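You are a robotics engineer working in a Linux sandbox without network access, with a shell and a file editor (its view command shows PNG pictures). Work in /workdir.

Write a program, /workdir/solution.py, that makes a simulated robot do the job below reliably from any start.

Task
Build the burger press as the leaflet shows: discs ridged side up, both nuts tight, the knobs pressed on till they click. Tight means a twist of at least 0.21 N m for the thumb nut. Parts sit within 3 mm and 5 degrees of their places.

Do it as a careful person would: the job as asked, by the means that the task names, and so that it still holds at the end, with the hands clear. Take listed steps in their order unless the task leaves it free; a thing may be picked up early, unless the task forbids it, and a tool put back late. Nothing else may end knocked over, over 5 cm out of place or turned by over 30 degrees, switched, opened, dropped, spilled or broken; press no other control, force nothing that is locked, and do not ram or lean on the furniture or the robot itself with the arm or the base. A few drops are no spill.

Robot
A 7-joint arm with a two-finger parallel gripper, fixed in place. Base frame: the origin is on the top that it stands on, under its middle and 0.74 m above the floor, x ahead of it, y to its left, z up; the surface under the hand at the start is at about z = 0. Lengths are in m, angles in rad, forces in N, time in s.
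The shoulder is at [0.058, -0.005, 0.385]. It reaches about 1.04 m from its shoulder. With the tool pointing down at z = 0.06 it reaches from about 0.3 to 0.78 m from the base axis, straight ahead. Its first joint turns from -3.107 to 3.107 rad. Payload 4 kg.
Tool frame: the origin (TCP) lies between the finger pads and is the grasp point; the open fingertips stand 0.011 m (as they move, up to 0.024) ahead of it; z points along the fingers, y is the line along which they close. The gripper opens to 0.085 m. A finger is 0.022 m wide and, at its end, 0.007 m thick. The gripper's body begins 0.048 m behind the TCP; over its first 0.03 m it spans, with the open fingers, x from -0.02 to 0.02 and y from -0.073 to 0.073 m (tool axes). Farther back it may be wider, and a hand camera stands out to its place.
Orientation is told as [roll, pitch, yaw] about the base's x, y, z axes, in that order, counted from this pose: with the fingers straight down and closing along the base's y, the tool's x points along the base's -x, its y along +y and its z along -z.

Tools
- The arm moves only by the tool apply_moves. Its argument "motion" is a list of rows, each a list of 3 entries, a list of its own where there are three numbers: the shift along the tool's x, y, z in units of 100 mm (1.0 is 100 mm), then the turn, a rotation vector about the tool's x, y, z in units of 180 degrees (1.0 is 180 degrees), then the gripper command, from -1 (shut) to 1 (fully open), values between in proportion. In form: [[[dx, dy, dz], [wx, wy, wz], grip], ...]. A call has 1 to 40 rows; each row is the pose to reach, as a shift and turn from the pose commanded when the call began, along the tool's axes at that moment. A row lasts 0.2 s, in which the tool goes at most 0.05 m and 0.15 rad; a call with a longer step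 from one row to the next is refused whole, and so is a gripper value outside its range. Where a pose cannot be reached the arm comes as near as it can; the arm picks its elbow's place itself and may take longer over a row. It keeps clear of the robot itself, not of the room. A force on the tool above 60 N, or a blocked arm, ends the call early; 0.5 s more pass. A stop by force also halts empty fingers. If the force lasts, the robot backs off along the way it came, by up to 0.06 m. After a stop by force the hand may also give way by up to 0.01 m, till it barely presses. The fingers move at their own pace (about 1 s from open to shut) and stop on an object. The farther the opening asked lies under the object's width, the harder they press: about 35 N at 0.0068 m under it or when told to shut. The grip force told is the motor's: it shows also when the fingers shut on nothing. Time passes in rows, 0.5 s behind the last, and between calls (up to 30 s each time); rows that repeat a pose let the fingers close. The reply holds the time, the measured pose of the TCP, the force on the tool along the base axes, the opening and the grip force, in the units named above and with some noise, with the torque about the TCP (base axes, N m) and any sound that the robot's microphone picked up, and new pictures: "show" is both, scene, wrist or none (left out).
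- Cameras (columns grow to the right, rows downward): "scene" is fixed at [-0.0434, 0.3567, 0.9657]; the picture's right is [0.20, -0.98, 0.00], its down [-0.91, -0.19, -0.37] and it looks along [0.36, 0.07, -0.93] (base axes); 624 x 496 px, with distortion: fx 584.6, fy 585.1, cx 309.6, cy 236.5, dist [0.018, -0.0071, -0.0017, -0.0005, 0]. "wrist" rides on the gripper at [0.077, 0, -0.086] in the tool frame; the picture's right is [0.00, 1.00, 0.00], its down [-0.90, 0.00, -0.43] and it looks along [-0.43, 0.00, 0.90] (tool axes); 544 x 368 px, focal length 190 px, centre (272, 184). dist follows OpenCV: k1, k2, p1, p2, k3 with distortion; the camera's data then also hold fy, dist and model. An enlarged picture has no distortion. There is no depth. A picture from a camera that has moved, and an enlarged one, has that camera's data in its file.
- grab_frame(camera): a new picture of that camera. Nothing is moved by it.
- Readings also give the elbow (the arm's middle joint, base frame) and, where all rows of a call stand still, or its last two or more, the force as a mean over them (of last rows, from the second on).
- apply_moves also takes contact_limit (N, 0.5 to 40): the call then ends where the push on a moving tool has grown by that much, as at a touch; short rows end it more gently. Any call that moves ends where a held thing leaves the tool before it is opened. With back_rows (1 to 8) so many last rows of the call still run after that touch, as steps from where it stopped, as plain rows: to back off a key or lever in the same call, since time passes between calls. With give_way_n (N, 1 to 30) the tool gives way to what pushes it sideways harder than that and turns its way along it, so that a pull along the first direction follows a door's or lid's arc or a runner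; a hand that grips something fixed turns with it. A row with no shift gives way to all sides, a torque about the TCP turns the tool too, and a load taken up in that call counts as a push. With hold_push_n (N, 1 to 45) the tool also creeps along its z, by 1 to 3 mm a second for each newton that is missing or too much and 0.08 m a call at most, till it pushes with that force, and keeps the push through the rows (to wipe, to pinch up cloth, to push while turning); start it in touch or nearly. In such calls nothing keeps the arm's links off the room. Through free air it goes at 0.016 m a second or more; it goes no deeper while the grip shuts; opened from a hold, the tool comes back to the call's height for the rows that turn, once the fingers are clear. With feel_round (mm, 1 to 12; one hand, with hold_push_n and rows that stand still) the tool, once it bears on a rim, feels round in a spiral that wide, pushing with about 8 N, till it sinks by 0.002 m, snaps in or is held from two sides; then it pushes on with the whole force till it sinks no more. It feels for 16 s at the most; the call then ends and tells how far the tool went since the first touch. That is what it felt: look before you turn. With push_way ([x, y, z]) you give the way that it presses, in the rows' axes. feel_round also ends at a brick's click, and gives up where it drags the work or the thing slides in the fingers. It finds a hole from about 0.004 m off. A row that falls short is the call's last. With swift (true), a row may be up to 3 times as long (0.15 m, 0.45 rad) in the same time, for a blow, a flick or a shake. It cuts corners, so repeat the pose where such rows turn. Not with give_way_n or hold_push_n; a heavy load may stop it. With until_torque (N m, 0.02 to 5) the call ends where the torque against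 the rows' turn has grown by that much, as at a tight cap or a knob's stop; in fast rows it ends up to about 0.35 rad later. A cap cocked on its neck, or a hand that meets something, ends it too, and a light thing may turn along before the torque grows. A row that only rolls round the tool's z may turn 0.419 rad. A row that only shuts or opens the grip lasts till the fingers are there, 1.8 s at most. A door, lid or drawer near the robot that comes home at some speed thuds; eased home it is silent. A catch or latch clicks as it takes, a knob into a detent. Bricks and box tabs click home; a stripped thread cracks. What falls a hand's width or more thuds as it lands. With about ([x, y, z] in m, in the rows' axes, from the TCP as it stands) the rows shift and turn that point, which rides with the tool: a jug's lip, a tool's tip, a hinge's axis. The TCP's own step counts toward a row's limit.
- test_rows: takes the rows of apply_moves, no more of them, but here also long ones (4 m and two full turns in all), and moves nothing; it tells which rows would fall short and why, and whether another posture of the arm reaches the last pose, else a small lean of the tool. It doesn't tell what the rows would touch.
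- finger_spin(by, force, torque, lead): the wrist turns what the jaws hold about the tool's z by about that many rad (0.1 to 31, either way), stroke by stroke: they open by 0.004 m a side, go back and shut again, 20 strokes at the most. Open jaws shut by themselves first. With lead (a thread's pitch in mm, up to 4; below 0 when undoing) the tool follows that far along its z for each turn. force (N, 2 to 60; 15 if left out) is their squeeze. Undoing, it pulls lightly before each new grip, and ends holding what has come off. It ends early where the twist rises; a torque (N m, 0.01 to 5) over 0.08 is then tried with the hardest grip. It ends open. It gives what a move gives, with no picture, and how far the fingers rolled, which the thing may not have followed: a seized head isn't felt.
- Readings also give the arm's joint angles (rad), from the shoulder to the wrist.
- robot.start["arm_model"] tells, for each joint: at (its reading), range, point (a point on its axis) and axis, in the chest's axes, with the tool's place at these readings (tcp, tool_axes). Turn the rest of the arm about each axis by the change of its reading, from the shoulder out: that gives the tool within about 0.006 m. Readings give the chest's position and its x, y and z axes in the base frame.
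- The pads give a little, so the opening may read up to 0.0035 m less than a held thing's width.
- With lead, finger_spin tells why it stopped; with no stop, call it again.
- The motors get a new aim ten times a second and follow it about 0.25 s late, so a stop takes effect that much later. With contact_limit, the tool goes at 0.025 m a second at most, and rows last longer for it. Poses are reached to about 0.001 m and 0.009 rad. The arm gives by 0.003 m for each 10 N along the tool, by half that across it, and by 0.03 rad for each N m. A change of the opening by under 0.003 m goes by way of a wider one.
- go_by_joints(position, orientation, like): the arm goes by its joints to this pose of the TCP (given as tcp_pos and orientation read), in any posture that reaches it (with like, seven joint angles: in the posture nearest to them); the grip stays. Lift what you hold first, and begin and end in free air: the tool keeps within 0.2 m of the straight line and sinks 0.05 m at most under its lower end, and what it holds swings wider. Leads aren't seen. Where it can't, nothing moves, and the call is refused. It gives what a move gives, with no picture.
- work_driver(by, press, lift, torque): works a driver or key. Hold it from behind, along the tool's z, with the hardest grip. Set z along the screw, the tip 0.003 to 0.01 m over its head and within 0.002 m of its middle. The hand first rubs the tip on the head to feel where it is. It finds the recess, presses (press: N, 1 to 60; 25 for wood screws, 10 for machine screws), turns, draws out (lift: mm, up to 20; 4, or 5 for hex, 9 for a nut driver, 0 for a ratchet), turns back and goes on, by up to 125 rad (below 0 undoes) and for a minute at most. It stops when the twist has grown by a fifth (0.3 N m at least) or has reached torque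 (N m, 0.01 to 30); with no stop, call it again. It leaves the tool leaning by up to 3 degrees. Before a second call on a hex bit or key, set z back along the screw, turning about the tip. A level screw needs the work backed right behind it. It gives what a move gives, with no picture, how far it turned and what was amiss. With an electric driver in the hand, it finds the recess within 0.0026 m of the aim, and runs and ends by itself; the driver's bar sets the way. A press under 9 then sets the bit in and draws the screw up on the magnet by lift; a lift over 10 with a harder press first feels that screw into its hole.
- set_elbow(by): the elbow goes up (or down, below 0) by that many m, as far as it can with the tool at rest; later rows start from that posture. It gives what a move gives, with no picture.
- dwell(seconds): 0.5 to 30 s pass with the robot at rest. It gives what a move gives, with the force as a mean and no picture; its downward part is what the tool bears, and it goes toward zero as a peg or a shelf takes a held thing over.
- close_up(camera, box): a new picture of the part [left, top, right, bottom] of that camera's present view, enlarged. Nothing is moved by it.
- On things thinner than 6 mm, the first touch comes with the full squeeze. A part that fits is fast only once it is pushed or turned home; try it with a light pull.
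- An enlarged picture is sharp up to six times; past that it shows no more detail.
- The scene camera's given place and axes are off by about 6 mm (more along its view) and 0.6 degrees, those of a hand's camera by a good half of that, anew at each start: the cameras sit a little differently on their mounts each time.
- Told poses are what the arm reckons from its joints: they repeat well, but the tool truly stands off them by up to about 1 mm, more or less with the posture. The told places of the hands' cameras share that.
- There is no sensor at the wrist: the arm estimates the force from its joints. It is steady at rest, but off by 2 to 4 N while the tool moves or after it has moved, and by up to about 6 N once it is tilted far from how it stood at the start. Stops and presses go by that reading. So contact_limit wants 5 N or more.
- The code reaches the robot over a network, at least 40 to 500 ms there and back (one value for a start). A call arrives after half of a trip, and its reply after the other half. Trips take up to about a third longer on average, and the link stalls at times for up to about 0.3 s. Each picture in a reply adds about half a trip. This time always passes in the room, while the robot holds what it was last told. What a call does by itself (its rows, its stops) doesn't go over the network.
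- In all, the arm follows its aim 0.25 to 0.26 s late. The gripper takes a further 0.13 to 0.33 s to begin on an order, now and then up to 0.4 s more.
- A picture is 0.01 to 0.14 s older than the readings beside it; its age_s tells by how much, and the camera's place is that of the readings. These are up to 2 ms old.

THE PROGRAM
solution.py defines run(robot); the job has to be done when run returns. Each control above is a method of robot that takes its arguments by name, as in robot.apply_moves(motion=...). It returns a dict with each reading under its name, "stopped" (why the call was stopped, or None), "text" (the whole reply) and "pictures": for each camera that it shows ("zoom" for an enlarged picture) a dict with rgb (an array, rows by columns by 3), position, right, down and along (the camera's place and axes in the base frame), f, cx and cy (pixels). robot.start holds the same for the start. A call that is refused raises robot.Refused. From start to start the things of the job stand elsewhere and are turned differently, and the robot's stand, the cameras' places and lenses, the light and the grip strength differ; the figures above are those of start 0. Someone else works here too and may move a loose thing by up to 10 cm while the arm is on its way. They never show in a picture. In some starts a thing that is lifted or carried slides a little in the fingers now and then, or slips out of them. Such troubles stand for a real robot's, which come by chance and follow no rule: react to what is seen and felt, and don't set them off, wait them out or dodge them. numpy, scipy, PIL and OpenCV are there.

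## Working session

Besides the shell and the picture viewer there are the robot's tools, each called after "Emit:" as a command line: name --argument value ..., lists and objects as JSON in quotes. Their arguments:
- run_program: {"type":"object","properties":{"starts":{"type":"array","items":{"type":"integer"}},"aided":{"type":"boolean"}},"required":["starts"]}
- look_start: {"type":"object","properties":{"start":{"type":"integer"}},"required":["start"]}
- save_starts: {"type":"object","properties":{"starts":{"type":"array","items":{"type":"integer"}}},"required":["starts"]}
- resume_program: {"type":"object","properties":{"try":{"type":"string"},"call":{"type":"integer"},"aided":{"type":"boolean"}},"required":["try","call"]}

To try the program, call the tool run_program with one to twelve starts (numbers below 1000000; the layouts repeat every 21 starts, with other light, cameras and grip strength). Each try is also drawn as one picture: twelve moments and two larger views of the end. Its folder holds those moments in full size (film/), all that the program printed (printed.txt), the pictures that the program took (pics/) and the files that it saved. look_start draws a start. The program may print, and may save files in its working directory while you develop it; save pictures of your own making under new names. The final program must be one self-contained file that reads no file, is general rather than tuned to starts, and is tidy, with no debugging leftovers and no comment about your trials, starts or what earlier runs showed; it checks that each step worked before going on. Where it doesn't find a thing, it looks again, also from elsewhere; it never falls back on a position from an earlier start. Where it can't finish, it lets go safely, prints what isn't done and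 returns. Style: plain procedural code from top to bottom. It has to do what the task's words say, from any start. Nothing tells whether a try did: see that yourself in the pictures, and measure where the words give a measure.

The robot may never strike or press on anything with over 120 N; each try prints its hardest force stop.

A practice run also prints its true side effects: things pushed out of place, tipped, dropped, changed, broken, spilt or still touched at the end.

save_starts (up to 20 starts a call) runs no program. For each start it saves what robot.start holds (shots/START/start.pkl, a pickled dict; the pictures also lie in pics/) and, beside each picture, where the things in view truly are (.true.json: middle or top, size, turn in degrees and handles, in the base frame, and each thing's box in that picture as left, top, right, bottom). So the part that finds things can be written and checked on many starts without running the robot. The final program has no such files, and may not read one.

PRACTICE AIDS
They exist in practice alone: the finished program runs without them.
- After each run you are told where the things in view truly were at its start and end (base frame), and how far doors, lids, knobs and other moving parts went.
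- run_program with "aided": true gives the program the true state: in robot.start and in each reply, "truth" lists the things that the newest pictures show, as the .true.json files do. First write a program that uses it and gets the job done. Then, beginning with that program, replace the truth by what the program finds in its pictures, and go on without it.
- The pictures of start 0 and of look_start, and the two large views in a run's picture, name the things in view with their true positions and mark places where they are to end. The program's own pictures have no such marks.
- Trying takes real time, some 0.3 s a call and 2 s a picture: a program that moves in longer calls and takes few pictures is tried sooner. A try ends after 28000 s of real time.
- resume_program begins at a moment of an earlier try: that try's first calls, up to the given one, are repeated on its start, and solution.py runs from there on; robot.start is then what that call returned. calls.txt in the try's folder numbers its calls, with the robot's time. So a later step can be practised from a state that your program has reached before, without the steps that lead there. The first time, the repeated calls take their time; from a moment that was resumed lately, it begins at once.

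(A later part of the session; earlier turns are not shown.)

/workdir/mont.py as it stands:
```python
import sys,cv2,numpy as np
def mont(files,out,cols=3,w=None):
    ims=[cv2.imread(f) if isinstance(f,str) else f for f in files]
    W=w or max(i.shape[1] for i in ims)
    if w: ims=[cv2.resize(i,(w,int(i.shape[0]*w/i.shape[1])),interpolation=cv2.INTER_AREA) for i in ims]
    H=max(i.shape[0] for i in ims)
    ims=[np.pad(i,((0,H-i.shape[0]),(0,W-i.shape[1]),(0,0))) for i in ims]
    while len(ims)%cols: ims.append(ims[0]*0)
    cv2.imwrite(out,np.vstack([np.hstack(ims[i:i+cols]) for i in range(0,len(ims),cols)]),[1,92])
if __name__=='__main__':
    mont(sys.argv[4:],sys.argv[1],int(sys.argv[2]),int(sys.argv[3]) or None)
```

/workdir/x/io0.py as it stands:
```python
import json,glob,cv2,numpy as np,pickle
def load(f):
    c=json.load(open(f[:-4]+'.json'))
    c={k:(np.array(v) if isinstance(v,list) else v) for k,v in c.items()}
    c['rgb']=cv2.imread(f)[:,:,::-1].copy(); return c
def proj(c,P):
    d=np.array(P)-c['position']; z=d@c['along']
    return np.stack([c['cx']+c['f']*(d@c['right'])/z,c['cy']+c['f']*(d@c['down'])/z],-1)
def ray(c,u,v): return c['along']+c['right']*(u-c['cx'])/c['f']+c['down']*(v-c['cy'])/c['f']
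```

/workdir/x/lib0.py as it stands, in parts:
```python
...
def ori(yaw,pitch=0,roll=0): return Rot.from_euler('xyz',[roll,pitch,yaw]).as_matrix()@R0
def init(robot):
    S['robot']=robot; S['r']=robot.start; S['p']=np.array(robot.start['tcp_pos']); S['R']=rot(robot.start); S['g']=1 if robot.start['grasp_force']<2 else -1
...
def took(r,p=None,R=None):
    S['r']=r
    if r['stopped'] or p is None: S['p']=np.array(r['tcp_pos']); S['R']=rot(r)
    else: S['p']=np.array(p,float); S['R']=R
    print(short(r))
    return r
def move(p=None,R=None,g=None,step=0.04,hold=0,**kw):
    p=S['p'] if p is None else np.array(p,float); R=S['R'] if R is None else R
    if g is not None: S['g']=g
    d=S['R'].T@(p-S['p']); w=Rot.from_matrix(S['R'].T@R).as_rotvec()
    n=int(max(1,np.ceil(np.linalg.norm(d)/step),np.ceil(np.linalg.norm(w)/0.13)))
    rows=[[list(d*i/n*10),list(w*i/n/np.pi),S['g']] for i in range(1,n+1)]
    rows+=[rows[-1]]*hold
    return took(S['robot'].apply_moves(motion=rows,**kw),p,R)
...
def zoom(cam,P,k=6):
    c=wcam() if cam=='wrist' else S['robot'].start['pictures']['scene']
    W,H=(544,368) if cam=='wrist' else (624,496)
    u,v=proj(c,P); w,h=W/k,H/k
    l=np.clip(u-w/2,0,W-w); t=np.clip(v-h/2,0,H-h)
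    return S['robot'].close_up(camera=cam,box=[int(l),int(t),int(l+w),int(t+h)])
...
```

View /workdir/v/a.jpg

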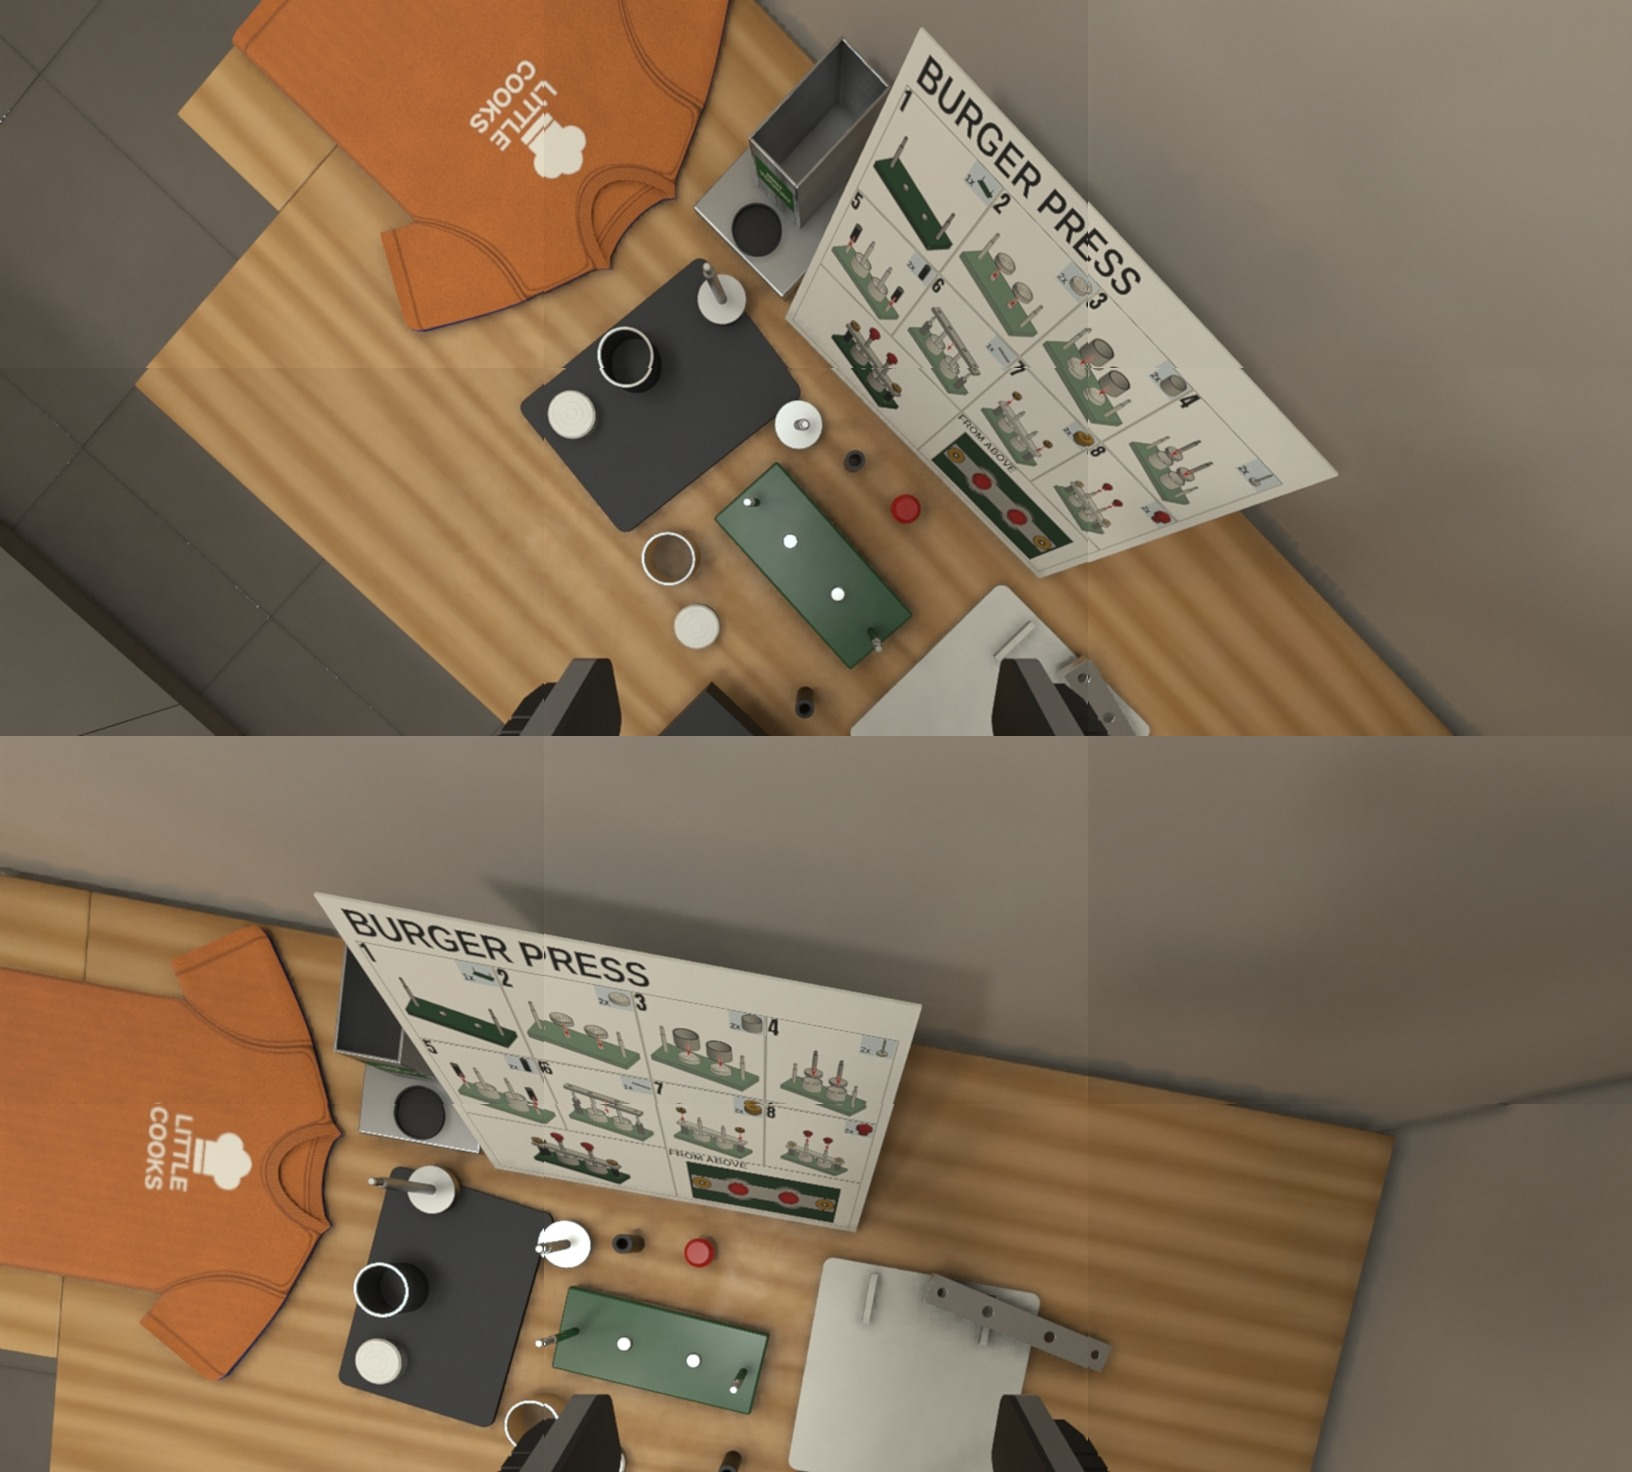

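```bash
cd /workdir; cat >> x/io0.py <<'E'
def tri(obs):
    A=np.zeros((3,3));b=np.zeros(3)
    for c,u,v in obs:
        d=ray(c,u,v); d/=np.linalg.norm(d); M=np.eye(3)-np.outer(d,d); A+=M; b+=M@c['position']
    X=np.linalg.solve(A,b); return X,[np.round(proj(c,X)-(u,v),1).tolist() for c,u,v in obs]
E
python3 - <<'E'
import sys; sys.path.insert(0,'x')
from io0 import *
from mont import mont
from scipy.spatial.transform import Rotation as Rot
np.set_printoptions(precision=4,suppress=True)
S=lambda s:load(f'shots/{s}/pics/000_scene.png')
print(tri([(S(1),122,147),(S(6),405,216),(S(10),447,255),(S(3),386,277)]))
print(tri([(S(1),131,318),(S(6),454,111),(S(10),407,173),(S(2),207,358)]))
print(tri([(S(1),7,331),(S(6),530,128),(S(10),473,166),(S(2),127,445)]))
print('mast',tri([(S(3),485,303),(S(6),500,228),(S(10),511,235)]))
import re
L=[l for l in open('runs/006_start11/printed.txt') if l.startswith('time_s=')]
for l in L[5:8]: print(l[:220])
AX=np.array([[0,0,1],[0,1,0],[0,0,-1],[0,1,0],[0,0,-1],[0,1,0],[0,0,-1.]])
PT=np.array([[.06,0,.2565],[.06,-.0054,.3848],[.06,-.0118,.5952],[.06,-.0054,.8056],[.06,.001,1.014],[.06,.0011,1.12],[.06,.0013,1.2874]])
def fk(q):
    R=np.eye(3);t=np.zeros(3)
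    for a,p,x in zip(AX,PT,q):
        r=Rot.from_rotvec(a*x).as_matrix(); t=t+R@(p-r@p); R=R@r
    return R@[.06,.0013,1.4295]+t,R@np.diag([-1,-1,1.])
fs=sorted(glob.glob('runs/006_start11/pics/*zoom.png'))
ims=[]
for f,l,ax in ((fs[2],L[5],1),(fs[3],L[6],0)):
    c=load(f); q=eval(re.search(r'joint a=(\[.*?\])',l)[1]); p,R=fk(q); print(p, R.T@(c['position']-p))
    im=cv2.resize(c['rgb'][:,:,::-1],None,fx=2,fy=2,interpolation=cv2.INTER_CUBIC)
    for z in np.arange(-0.3,0.03,0.02):
        for x in np.arange(-0.1,0.11,0.02):
            u=proj(c,p+R[:,2]*z+R[:,ax]*x)*2
            cv2.circle(im,tuple(u.astype(int)),2,(0,0,255) if abs(x)<1e-6 or abs(z*10-round(z*10))<1e-6 else (0,255,0),-1)
    ims.append(im[20:620,180:1100])
mont(ims,'v/a.jpg',2)
E
```

```text
(array([0.1156, 0.2178, 0.1144]), [[2.4, -2.8], [4.4, 1.8], [-3.8, 3.1], [4.7, -3.0]])
(array([ 0.1092, -0.1346,  0.1181]), [[-7.5, -0.1], [-4.4, -3.4], [-4.0, 3.1], [-5.9, 5.0]])
(array([-0.0856, -0.1317,  0.1272]), [[-2.0, 0.7], [1.0, 1.6], [-4.8, 0.4], [-4.3, 1.8]])
mast (array([-0.0538,  0.1974,  0.143 ]), [[2.8, -4.8], [3.7, 7.9], [-5.2, 0.3]])
time_s=23.3 tcp_pos=[0.5504, 0.1997, 0.5498] orienta=[-0.028, 1.452, -2.822] contact=[3.4, -2.2, -0.4] wrist_t=[-0.09, 0.54, 0.66] width=0.0528 grasp_f=21.0 joint a=[0.283, -0.003, -0.15, 2.344, -0.138, -0.656, 0.096] st
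time_s=26.8 tcp_pos=[0.5503, 0.1999, 0.55] orienta=[-1.45, 0.0, 1.922] contact=[2.4, -3.5, 1.6] wrist_t=[0.13, 0.6, 0.89] width=0.0528 grasp_f=20.1 joint a=[0.284, -0.005, -0.147, 2.344, -0.133, -0.653, -1.475] stopped=N
time_s=30.2 tcp_pos=[0.5502, 0.1997, 0.5496] orienta=[-0.006, 1.45, -2.8] contact=[1.9, -3.2, -0.5] wrist_t=[0.1, 0.53, 0.87] width=0.0528 grasp_f=21.1 joint a=[0.272, -0.003, -0.161, 2.344, -0.14, -0.653, 0.099] stopped
[0.5504 0.1997 0.5501] [ 0.4234 -0.2334 -0.2208]
[0.55   0.1996 0.5504] [-0.2321 -0.4239 -0.2204]
```

View /workdir/v/a.jpg

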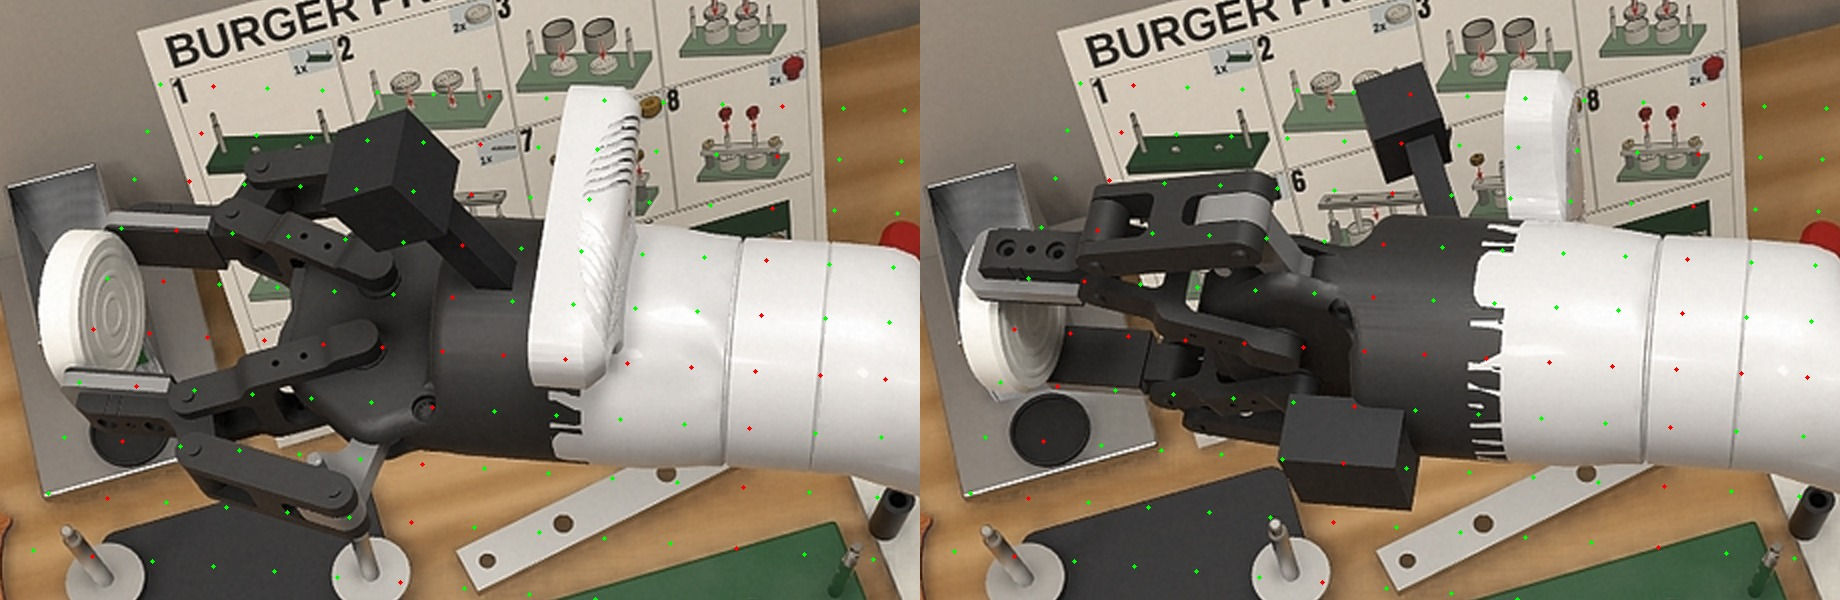

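```bash
cd /workdir
python3 - <<'E'
import sys; sys.path.insert(0,'x')
from io0 import *
from mont import mont
from scipy.spatial.transform import Rotation as Rot
np.set_printoptions(precision=4,suppress=True)
R0=np.diag([-1.,1,-1])
for r,z in pickle.load(open('runs/007_start11/log.pkl','rb')):
    c=z['pictures']['zoom']; R=Rot.from_euler('xyz',r['orientation']).as_matrix()@R0
    print(R.T@(c['position']-r['tcp_pos']),R.T@c['right'],R.T@c['along'],c['f'],c['cx'],c['cy'],c['rgb'].shape)
for s in (3,8,10):
  for r,z in pickle.load(open(f'runs/008_start{s}/log.pkl','rb'))[1]:
    c=z[0][0]; R=Rot.from_euler('xyz',r['orientation']).as_matrix()@R0
    print(s,R.T@(c['position']-r['tcp_pos']),R.T@c['right'],R.T@c['along'],z[5][0]['position']-c['position'])
fs=sorted(glob.glob('runs/007_start11/pics/*zoom.png')); gs=sorted(glob.glob('runs/006_start11/pics/*zoom.png'))
def crop(f,x,y,w,h,k): return cv2.resize(cv2.imread(f)[y:y+h,x:x+w],None,fx=k,fy=k,interpolation=cv2.INTER_CUBIC)
mont([crop(fs[10],205,80,130,170,3),crop(fs[2],215,100,195,255,2),crop(gs[6],220,180,97,127,4),crop(gs[8],220,110,111,145,3.5)],'v/a.jpg',4)
E
```

```text
[ 0.0767 -0.0005 -0.0862] [0.0003 1.     0.0003] [-0.4296 -0.0002  0.9031] 380.4 272.0 224.0 (368, 544, 3)
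[ 0.077  -0.0007 -0.0863] [-0.0002  1.      0.0011] [-0.4284 -0.0011  0.9036] 569.0 276.5 191.5 (368, 544, 3)
[ 0.0767 -0.0012 -0.0865] [0.0005 1.     0.0012] [-0.4272 -0.0008  0.9042] 1137.0 281.0 109.3 (368, 544, 3)
[ 0.0769 -0.0014 -0.0861] [0.0022 1.     0.0009] [-0.4287  0.0001  0.9035] 569.0 276.5 191.5 (368, 544, 3)
[ 0.0772 -0.0018 -0.0861] [0.002  1.     0.0019] [-0.4285 -0.0009  0.9036] 1128.9 280.9 106.8 (368, 544, 3)
[ 0.0775 -0.0001 -0.0861] [ 0.0011  1.0001 -0.0022] [-0.4291  0.0024  0.9033] 760.8 272.0 252.0 (368, 544, 3)
[ 0.0773  0.0004 -0.0863] [ 0.0022  1.     -0.0004] [-0.4305  0.0013  0.9026] 380.4 274.0 242.0 (368, 544, 3)
[ 0.0757 -0.0004 -0.0861] [0.0002 1.     0.0011] [-0.432  -0.0009  0.9018] 760.8 276.0 248.0 (368, 544, 3)
3 [ 0.0777  0.0005 -0.0859] [-0.0016  1.     -0.0007] [-0.4313 -0.      0.9022] [0. 0. 0.]
3 [ 0.0779 -0.0001 -0.086 ] [-0.001   0.9999 -0.0009] [-0.4315  0.0004  0.9021] [0. 0. 0.]
3 [ 0.0774 -0.0004 -0.0855] [-0.0018  1.0001 -0.0029] [-0.431   0.0018  0.9024] [0. 0. 0.]
8 [ 0.0772 -0.0007 -0.0864] [ 0.0006  1.     -0.0001] [-0.4305  0.0003  0.9027] [0.0001 0.     0.    ]
8 [ 0.0766 -0.0007 -0.086 ] [0.0007 1.     0.0008] [-0.4311 -0.0004  0.9023] [0. 0. 0.]
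8 [ 0.0767 -0.0008 -0.0864] [ 0.0019  0.9999 -0.0002] [-0.4309  0.0009  0.9025] [0. 0. 0.]
10 [ 0.0757  0.0004 -0.0848] [0.0003 1.     0.0011] [-0.431  -0.0009  0.9023] [0. 0. 0.]
10 [ 0.0761  0.0006 -0.0845] [-0.0004  1.0001  0.0005] [-0.4314 -0.0006  0.9021] [0. 0. 0.]
10 [ 0.0764  0.0004 -0.0846] [ 0.0007  1.     -0.0004] [-0.4319  0.0006  0.9019] [0. 0. 0.]
```

View /workdir/v/a.jpg

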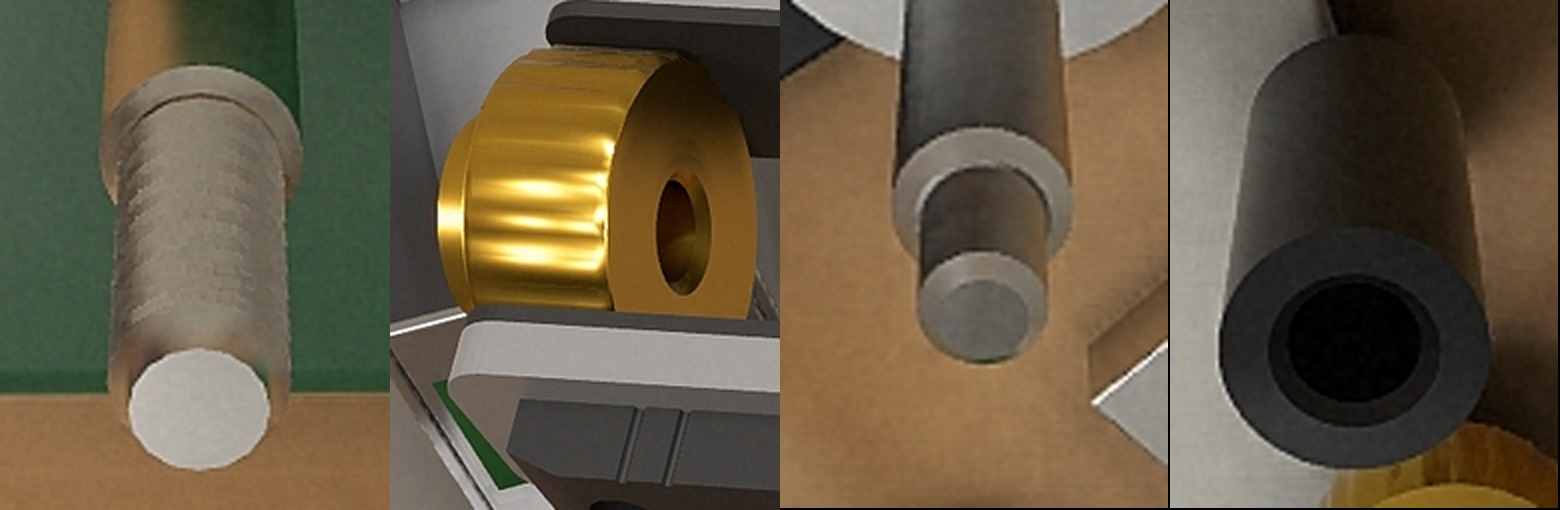

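```bash
cd /workdir; sed -i 's/^    print(short(r))/    print(short(r),file=LOG,flush=True)/; s/^S={}/S={}; LOG=open("log.txt","w")/' x/lib0.py; cat > x/e4.py <<'E'
def run(robot):
    init(robot)
    t=[t for t in robot.start['truth'] if t['name']=='press base'][0]
    B=np.array(t['centre'])*[1,1,0]; a=np.radians(t['yaw']); ex=np.array([np.cos(a),np.sin(a),0]); az=np.arctan2(B[1],B[0]-.06)
    move(S['p']*[1,1,0]+[0,0,0.36])
    q7=S['r']['joint angles'][6]
    move(R=ori(-np.sign(q7)*1.5))
    move(B+[0,0,0.3],ori(az+np.pi))
    log=[]
    for psi,pit,off,h in ((0,0,0,.2),(0,0,.07,.14),(0,0,-.07,.14),(1.2,0,-.07,.14),(2.3,0,-.07,.14),(2.3,0,.07,.14),(1.2,0,.07,.16),(-1.2,0,.07,.14),(-2.3,0,.07,.14),(-2.3,0,-.07,.14),(-1.2,0,-.07,.2),(0,0.7,.07,.15),(0,0.7,-.07,.15),(0,0,0,.33)):
        r0=move(B+ex*off+[0,0,h],ori(az+np.pi+psi,pit))
        z0=zoom('wrist',B+ex*off+[0,0,0.06],2.7)['pictures']['zoom']
        r1=took(robot.dwell(seconds=1),S['p'],S['R'])
        r2=took(robot.dwell(seconds=1),S['p'],S['R'])
        z1=zoom('wrist',B+ex*off+[0,0,0.06],2.7)['pictures']['zoom']
        log.append((S['p'],S['R'],r0,z0,r1,r2,z1))
    pickle.dump((t,log),open('log.pkl','wb'))
    for m in ([[[0,0,0.5],[0,0,0],1]],[[[0,0,0.5],[0,0,0],1],[[7,0,0],[0,0,0],1]],[[[0,0,0],[0,0,0.9],1],[[0,0,0],[0,0,1.8],1]],[[[-3,0,2],[0,0,0],1]]):
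        r=robot.test_rows(motion=m); r.pop('truth'); print(r,file=LOG,flush=True)
E
cat x/lib0.py x/e4.py > solution.py
```

```text
(no output)
```

Emit:
run_program --starts '[10,11]' --aided true

```text
start 10: the program ran to its end; ended at 109 s after 77 calls; force stops 0; side effects: none; picture: runs/009_start10/film.png
truly, at the start (base frame, m): press base middle [0.304, 0.162, 0.051], turned 138.0 degrees; ridged disc middle [0.556, 0.138, 0.006], turned -37.0 degrees; mould ring middle [0.653, 0.166, 0.026], turned 11.0 degrees; press punch middle [0.805, 0.253, 0.058], turned 79.0 degrees; spacer sleeve middle [0.418, 0.231, 0.024], turned -92.0 degrees; ridged disc middle [0.74, 0.325, 0.014], turned -180.0 degrees; mould ring middle [0.511, 0.224, 0.018], turned -147.0 degrees; press punch middle [0.544, -0.005, 0.05], turned -169.0 degrees; spacer sleeve middle [0.216, 0.024, 0.01], turned -155.0 degrees; press bridge middle [0.157, -0.251, 0.017], turned 8.0 degrees; thumb nut middle [0.446, 0.18, 0.009], turned -102.0 degrees; punch knob middle [0.294, -0.15, 0.023], turned 29.0 degrees; thumb nut middle [0.474, 0.023, 0.009], turned -124.0 degrees; punch knob middle [0.457, -0.24, 0.015], turned -169.0 degrees; mould board middle [0.689, 0.259, 0.004], turned -137.0 degrees
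truly, at the end (base frame, m): press base middle [0.304, 0.162, 0.051], turned 138.0 degrees; ridged disc middle [0.556, 0.138, 0.006], turned -37.0 degrees; mould ring middle [0.653, 0.166, 0.026], turned 11.0 degrees; press punch middle [0.805, 0.253, 0.058], turned 79.0 degrees; spacer sleeve middle [0.418, 0.231, 0.024], turned -92.0 degrees; ridged disc middle [0.74, 0.325, 0.014], turned -180.0 degrees; mould ring middle [0.511, 0.224, 0.018], turned -147.0 degrees; press punch middle [0.544, -0.005, 0.05], turned -169.0 degrees; spacer sleeve middle [0.216, 0.024, 0.01], turned -155.0 degrees; press bridge middle [0.157, -0.251, 0.017], turned 8.0 degrees; thumb nut middle [0.446, 0.18, 0.009], turned -102.0 degrees; punch knob middle [0.294, -0.15, 0.023], turned 29.0 degrees; thumb nut middle [0.474, 0.023, 0.009], turned -124.0 degrees; punch knob middle [0.457, -0.24, 0.015], turned -169.0 degrees

start 11: the program ran to its end; ended at 86 s after 77 calls; force stops 0; side effects: none; picture: runs/009_start11/film.png
truly, at the start (base frame, m): press base middle [0.381, 0.035, 0.051], turned -136.0 degrees; ridged disc middle [0.586, 0.286, 0.014], turned -135.0 degrees; mould ring middle [0.649, 0.222, 0.026], turned -135.0 degrees; press punch middle [0.751, 0.188, 0.058], turned 138.0 degrees; spacer sleeve middle [0.159, -0.314, 0.032], turned 43.0 degrees; ridged disc middle [0.416, 0.236, 0.006], turned -120.0 degrees; mould ring middle [0.527, 0.169, 0.026], turned -154.0 degrees; press punch middle [0.594, 0.1, 0.058], turned -169.0 degrees; spacer sleeve middle [0.299, -0.1, 0.032], turned 70.0 degrees; press bridge middle [0.474, -0.03, 0.006], turned -124.0 degrees; thumb nut middle [0.129, -0.279, 0.017], turned 151.0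 degrees; punch knob middle [0.156, -0.1, 0.023], turned -84.0 degrees; thumb nut middle [0.236, -0.258, 0.017], turned 169.0 degrees; punch knob middle [0.377, -0.307, 0.015], turned -70.0 degrees; press leaflet middle [0.627, -0.173, 0.133], turned -134.0 degrees; press parts board middle [0.223, -0.195, 0.009], turned -135.0 degrees
truly, at the end (base frame, m): press base middle [0.381, 0.035, 0.051], turned -136.0 degrees; ridged disc middle [0.586, 0.286, 0.014], turned -135.0 degrees; mould ring middle [0.649, 0.222, 0.026], turned -135.0 degrees; press punch middle [0.751, 0.188, 0.058], turned 138.0 degrees; spacer sleeve middle [0.159, -0.314, 0.032], turned 43.0 degrees; ridged disc middle [0.416, 0.236, 0.006], turned -120.0 degrees; mould ring middle [0.527, 0.169, 0.026], turned -154.0 degrees; press punch middle [0.594, 0.1, 0.058], turned -169.0 degrees; spacer sleeve middle [0.299, -0.1, 0.032], turned 70.0 degrees; press bridge middle [0.474, -0.03, 0.006], turned -124.0 degrees; thumb nut middle [0.129, -0.279, 0.017], turned 151.0 degrees; punch knob middle [0.156, -0.1, 0.023], turned -84.0 degrees; thumb nut middle [0.236, -0.258, 0.017], turned 169.0 degrees; punch knob middle [0.377, -0.307, 0.015], turned -70.0 degrees; press leaflet middle [0.627, -0.173, 0.133], turned -134.0 degrees; mould board middle [0.617, 0.189, 0.004], turned -135.0 degrees
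```

```bash
cd /workdir; tail -4 runs/009_start11/log.txt | cut -c1-500; python3 - <<'E'
import pickle,numpy as np
from scipy.spatial.transform import Rotation as Rot
np.set_printoptions(precision=1,suppress=True,linewidth=200)
R0=np.diag([-1.,1,-1])
for s in (10,11):
  for p,Rc,r0,z0,r1,r2,z1 in pickle.load(open(f'runs/009_start{s}/log.pkl','rb'))[1]:
    R=Rot.from_euler('xyz',r2['orientation']).as_matrix()@R0
    print((r0['tcp_pos']-p)*1e3,(r2['tcp_pos']-p)*1e3,Rot.from_matrix(R@Rc.T).as_rotvec()*1e3,'cam',(z1['position']-z0['position'])*1e3,(R.T@(z1['position']-r2['tcp_pos']))*1e3,np.array(r2['joint angles']))
E
```

```text
{'stopped': None, 'text': 'every row is in reach', 'every row is in reach': '', 'pictures': {}}
{'stopped': None, 'text': 'would fall short: row 2 (row 2: joint 4 at its end (1 is at the shoulder); short by 0.468 m and 0.0 rad; no clear posture reaches the last pose from here)', 'would fall short': 'row 2 (row 2: joint 4 at its end (1 is at the shoulder); short by 0.468 m and 0.0 rad; no clear posture reaches the last pose from here)', 'pictures': {}}
{'stopped': None, 'text': 'would fall short: row 2 (row 2: joint 6, 7 at its end (1 is at the shoulder); short by 0.001 m and 2.164 rad; another posture of the arm reaches the last pose)', 'would fall short': 'row 2 (row 2: joint 6, 7 at its end (1 is at the shoulder); short by 0.001 m and 2.164 rad; another posture of the arm reaches the last pose)', 'pictures': {}}
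{'stopped': None, 'text': 'every row is in reach', 'every row is in reach': '', 'pictures': {}}
[-0.5 -0.5  0.5] [-0.5 -0.7  0. ] [0.8 0.6 2.5] cam [0.  0.  0.1] [ 76.1   0.8 -84.4] [ 0.5  0.3 -0.   2.3  0.   0.5 -0. ]
[-0.1 -0.8 -0.2] [ 0.3 -0.7  0.3] [0.8 0.6 2.5] cam [0.2 0.  0.2] [ 76.    0.5 -84.4] [ 0.8  0.5 -0.   2.4  0.   0.3 -0.2]
[ 0.2 -0.5  0.2] [-0.1 -0.2  0.3] [0.8 0.6 2.5] cam [-0.1  0.2  0.1] [ 76.2   0.7 -84.7] [ 0.3  0.5 -0.1  2.3  0.1  0.3  0.1]
[-0.3 -0.3 -0.2] [-0.1 -0.1 -0.2] [-1.1 -4.3 -2.5] cam [0.1 0.  0. ] [ 75.4   0.4 -84.7] [ 0.1  0.6 -0.4  2.3  0.6  0.4  0.8]
[-0.2 -0.2  0.5] [-0.2  0.   0.4] [-3.4 -1.2 -1.5] cam [0.1 0.1 0.1] [ 75.6  -0.2 -84.8] [-0.1  0.6 -0.7  2.3  0.9  0.5  1.6]
[-1.  -0.1  0.1] [-0.6 -0.3 -0.3] [-3.4 -1.2 -1.5] cam [ 0.2 -0.2 -0.1] [ 75.8  -0.1 -84.8] [ 0.4  0.6 -0.6  2.4  0.9  0.4  1.2]
[-0.1 -0.2 -0.5] [-0.1 -0.3 -0.5] [ 0.6 -2.9  2.5] cam [-0.1 -0.1 -0.1] [ 75.6  -0.1 -84.6] [ 0.5  0.5 -0.4  2.4  0.5  0.4  0.5]
[ 0.3 -0.2  0. ] [ 0.5 -0.4 -0.1] [ 2.5 -1.7 -0.7] cam [0.  0.1 0. ] [ 76.4   0.3 -84.6] [ 1.   0.5  0.2  2.4 -0.4  0.3 -1. ]
[-0.1 -0.2 -0.4] [ 0.  -0.1 -0.4] [-3.3 -1.6  1.3] cam [0.1 0.1 0.1] [ 76.3  -0.1 -84.6] [ 1.2  0.5  0.5  2.4 -0.8  0.4 -1.7]
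[-0.  -0.7  0. ] [-0.3 -0.3  0. ] [-3.3 -1.6  1.3] cam [-0.1  0.1  0.1] [ 76.6  -0.3 -84.8] [ 0.8  0.6  0.5  2.3 -0.7  0.4 -1.4]
[-0.   0.1 -0.1] [-0.1  0.1 -0.4] [-4.5 -2.9 -1.7] cam [-0.2  0.  -0.2] [ 76.6   0.5 -84.7] [ 0.7  0.4  0.4  2.2 -0.2  0.6 -0.7]
[ 68.2 -60.5  32.6] [ 68.2 -60.4  32.6] [   2.3  480.2 -743.9] cam [0.  0.1 0. ] [ 76.6   0.5 -84.5] [ 0.9  0.3  0.3  2.5 -0.1  0.1 -0.7]
[-33.7   7.9  28.2] [-33.7   7.9  28.2] [  -0.2  482.9 -743.8] cam [0.  0.  0.1] [ 76.4   0.3 -84.6] [-0.4  1.  -1.5  2.5  1.5  1.1 -2.4]
[91.8 -0.8 22.1] [91.9 -0.9 21.9] [   5.2  484.4 -744.1] cam [ 0.  -0.1  0.2] [ 76.2   0.8 -84.6] [-0.4  1.1 -1.7  1.5  0.7  1.7 -1.4]
[-0.3 -0.3  0.6] [-0.2 -0.3  0.9] [-2.5  4.8 -2. ] cam [0.  0.  0.3] [ 77.2  -0.3 -86. ] [-0.   0.4 -0.2  2.2  0.1  0.6 -0.1]
[-0.1  0.4  0.2] [-0.5  0.6  0.3] [-2.5  4.8 -2. ] cam [0.2 0.2 0.2] [ 77.6  -0.3 -86.2] [-0.1  0.5 -0.1  2.4  0.2  0.2 -0. ]
[0.1 0.8 0.1] [-0.1  0.4  0.1] [-0.5  5.  -2. ] cam [-0.1 -0.3  0. ] [ 77.5  -0.7 -86.1] [ 0.2  0.6 -0.1  2.1  0.1  0.5 -0.2]
[ 0.3 -0.   0. ] [ 0.3 -0.1  0.1] [-2.4 -1.4  2. ] cam [0.1 0.  0.1] [ 77.6   0.8 -86.3] [-0.1  0.7 -0.4  2.1  0.5  0.5  0.6]
[-0.1  0.4  0. ] [-0.1  0.3  0. ] [ 0.  0. -0.] cam [0.1 0.1 0. ] [ 76.7   0.8 -86. ] [-0.3  0.7 -0.7  2.1  0.8  0.6  1.4]
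[-0.7 -0.4  0.1] [-0.4  0.1  0. ] [ 0.  0. -0.] cam [0.2 0.4 0. ] [ 76.6   0.8 -86. ] [-0.5  0.6 -0.6  2.4  1.   0.4  1.5]
[-0.   0.3  0.1] [-0.2  0.3  0. ] [-1.9  0.5  2. ] cam [-0.3  0.  -0.1] [ 77.4   0.9 -86.1] [-0.4  0.5 -0.4  2.4  0.6  0.4  0.8]
[-0.3  0.2  0. ] [-0.3  0.1  0.3] [ 2.7 -0.9 -1.2] cam [0.1 0.  0.1] [ 76.8  -1.1 -86.2] [ 0.1  0.5  0.2  2.4 -0.3  0.2 -0.7]
[0.2 0.5 0.7] [0.2 0.5 0.7] [1.2 1.6 0.8] cam [-0.1  0.1  0. ] [ 76.1  -0.3 -86.1] [ 0.3  0.5  0.4  2.4 -0.7  0.3 -1.4]
[ 0.1  0.3 -0.5] [-0.2  0.4 -0.1] [1.2 1.6 0.8] cam [-0.6 -0.6 -0.1] [ 76.   -0.2 -86.3] [ 0.6  0.7  0.6  2.1 -0.6  0.6 -1.8]
[-0.1 -0.3  0.4] [ 0.  -0.3  0.1] [ 4.9 -0.8  0.8] cam [-0.2 -0.1 -0.3] [ 76.5  -0.8 -86.1] [ 0.5  0.5  0.4  2.  -0.3  0.7 -1. ]
[53.6 52.6 27.2] [53.9 52.5 27.3] [ 186.8  347.  -613.8] cam [ 0.2 -0.2  0. ] [ 77.4  -0.7 -85.7] [ 0.6  0.4  0.4  2.5 -0.  -0.1 -0.8]
[ 87.  -19.9  -4.6] [ 86.9 -19.9  -4.5] [ 186.8  347.  -613.8] cam [-0.4 -0.2 -0.3] [ 77.1  -0.6 -85.7] [ 0.4  0.6  0.3  2.1 -0.   0.1 -0.8]
[118.1 -33.3  -1.3] [118.2 -33.1  -1.6] [ 188.3  350.  -618.3] cam [ 0.1  0.1 -0.4] [ 77.5  -1.  -86.3] [-0.3  0.6 -0.2  1.4 -0.1  1.5 -0.4]
```

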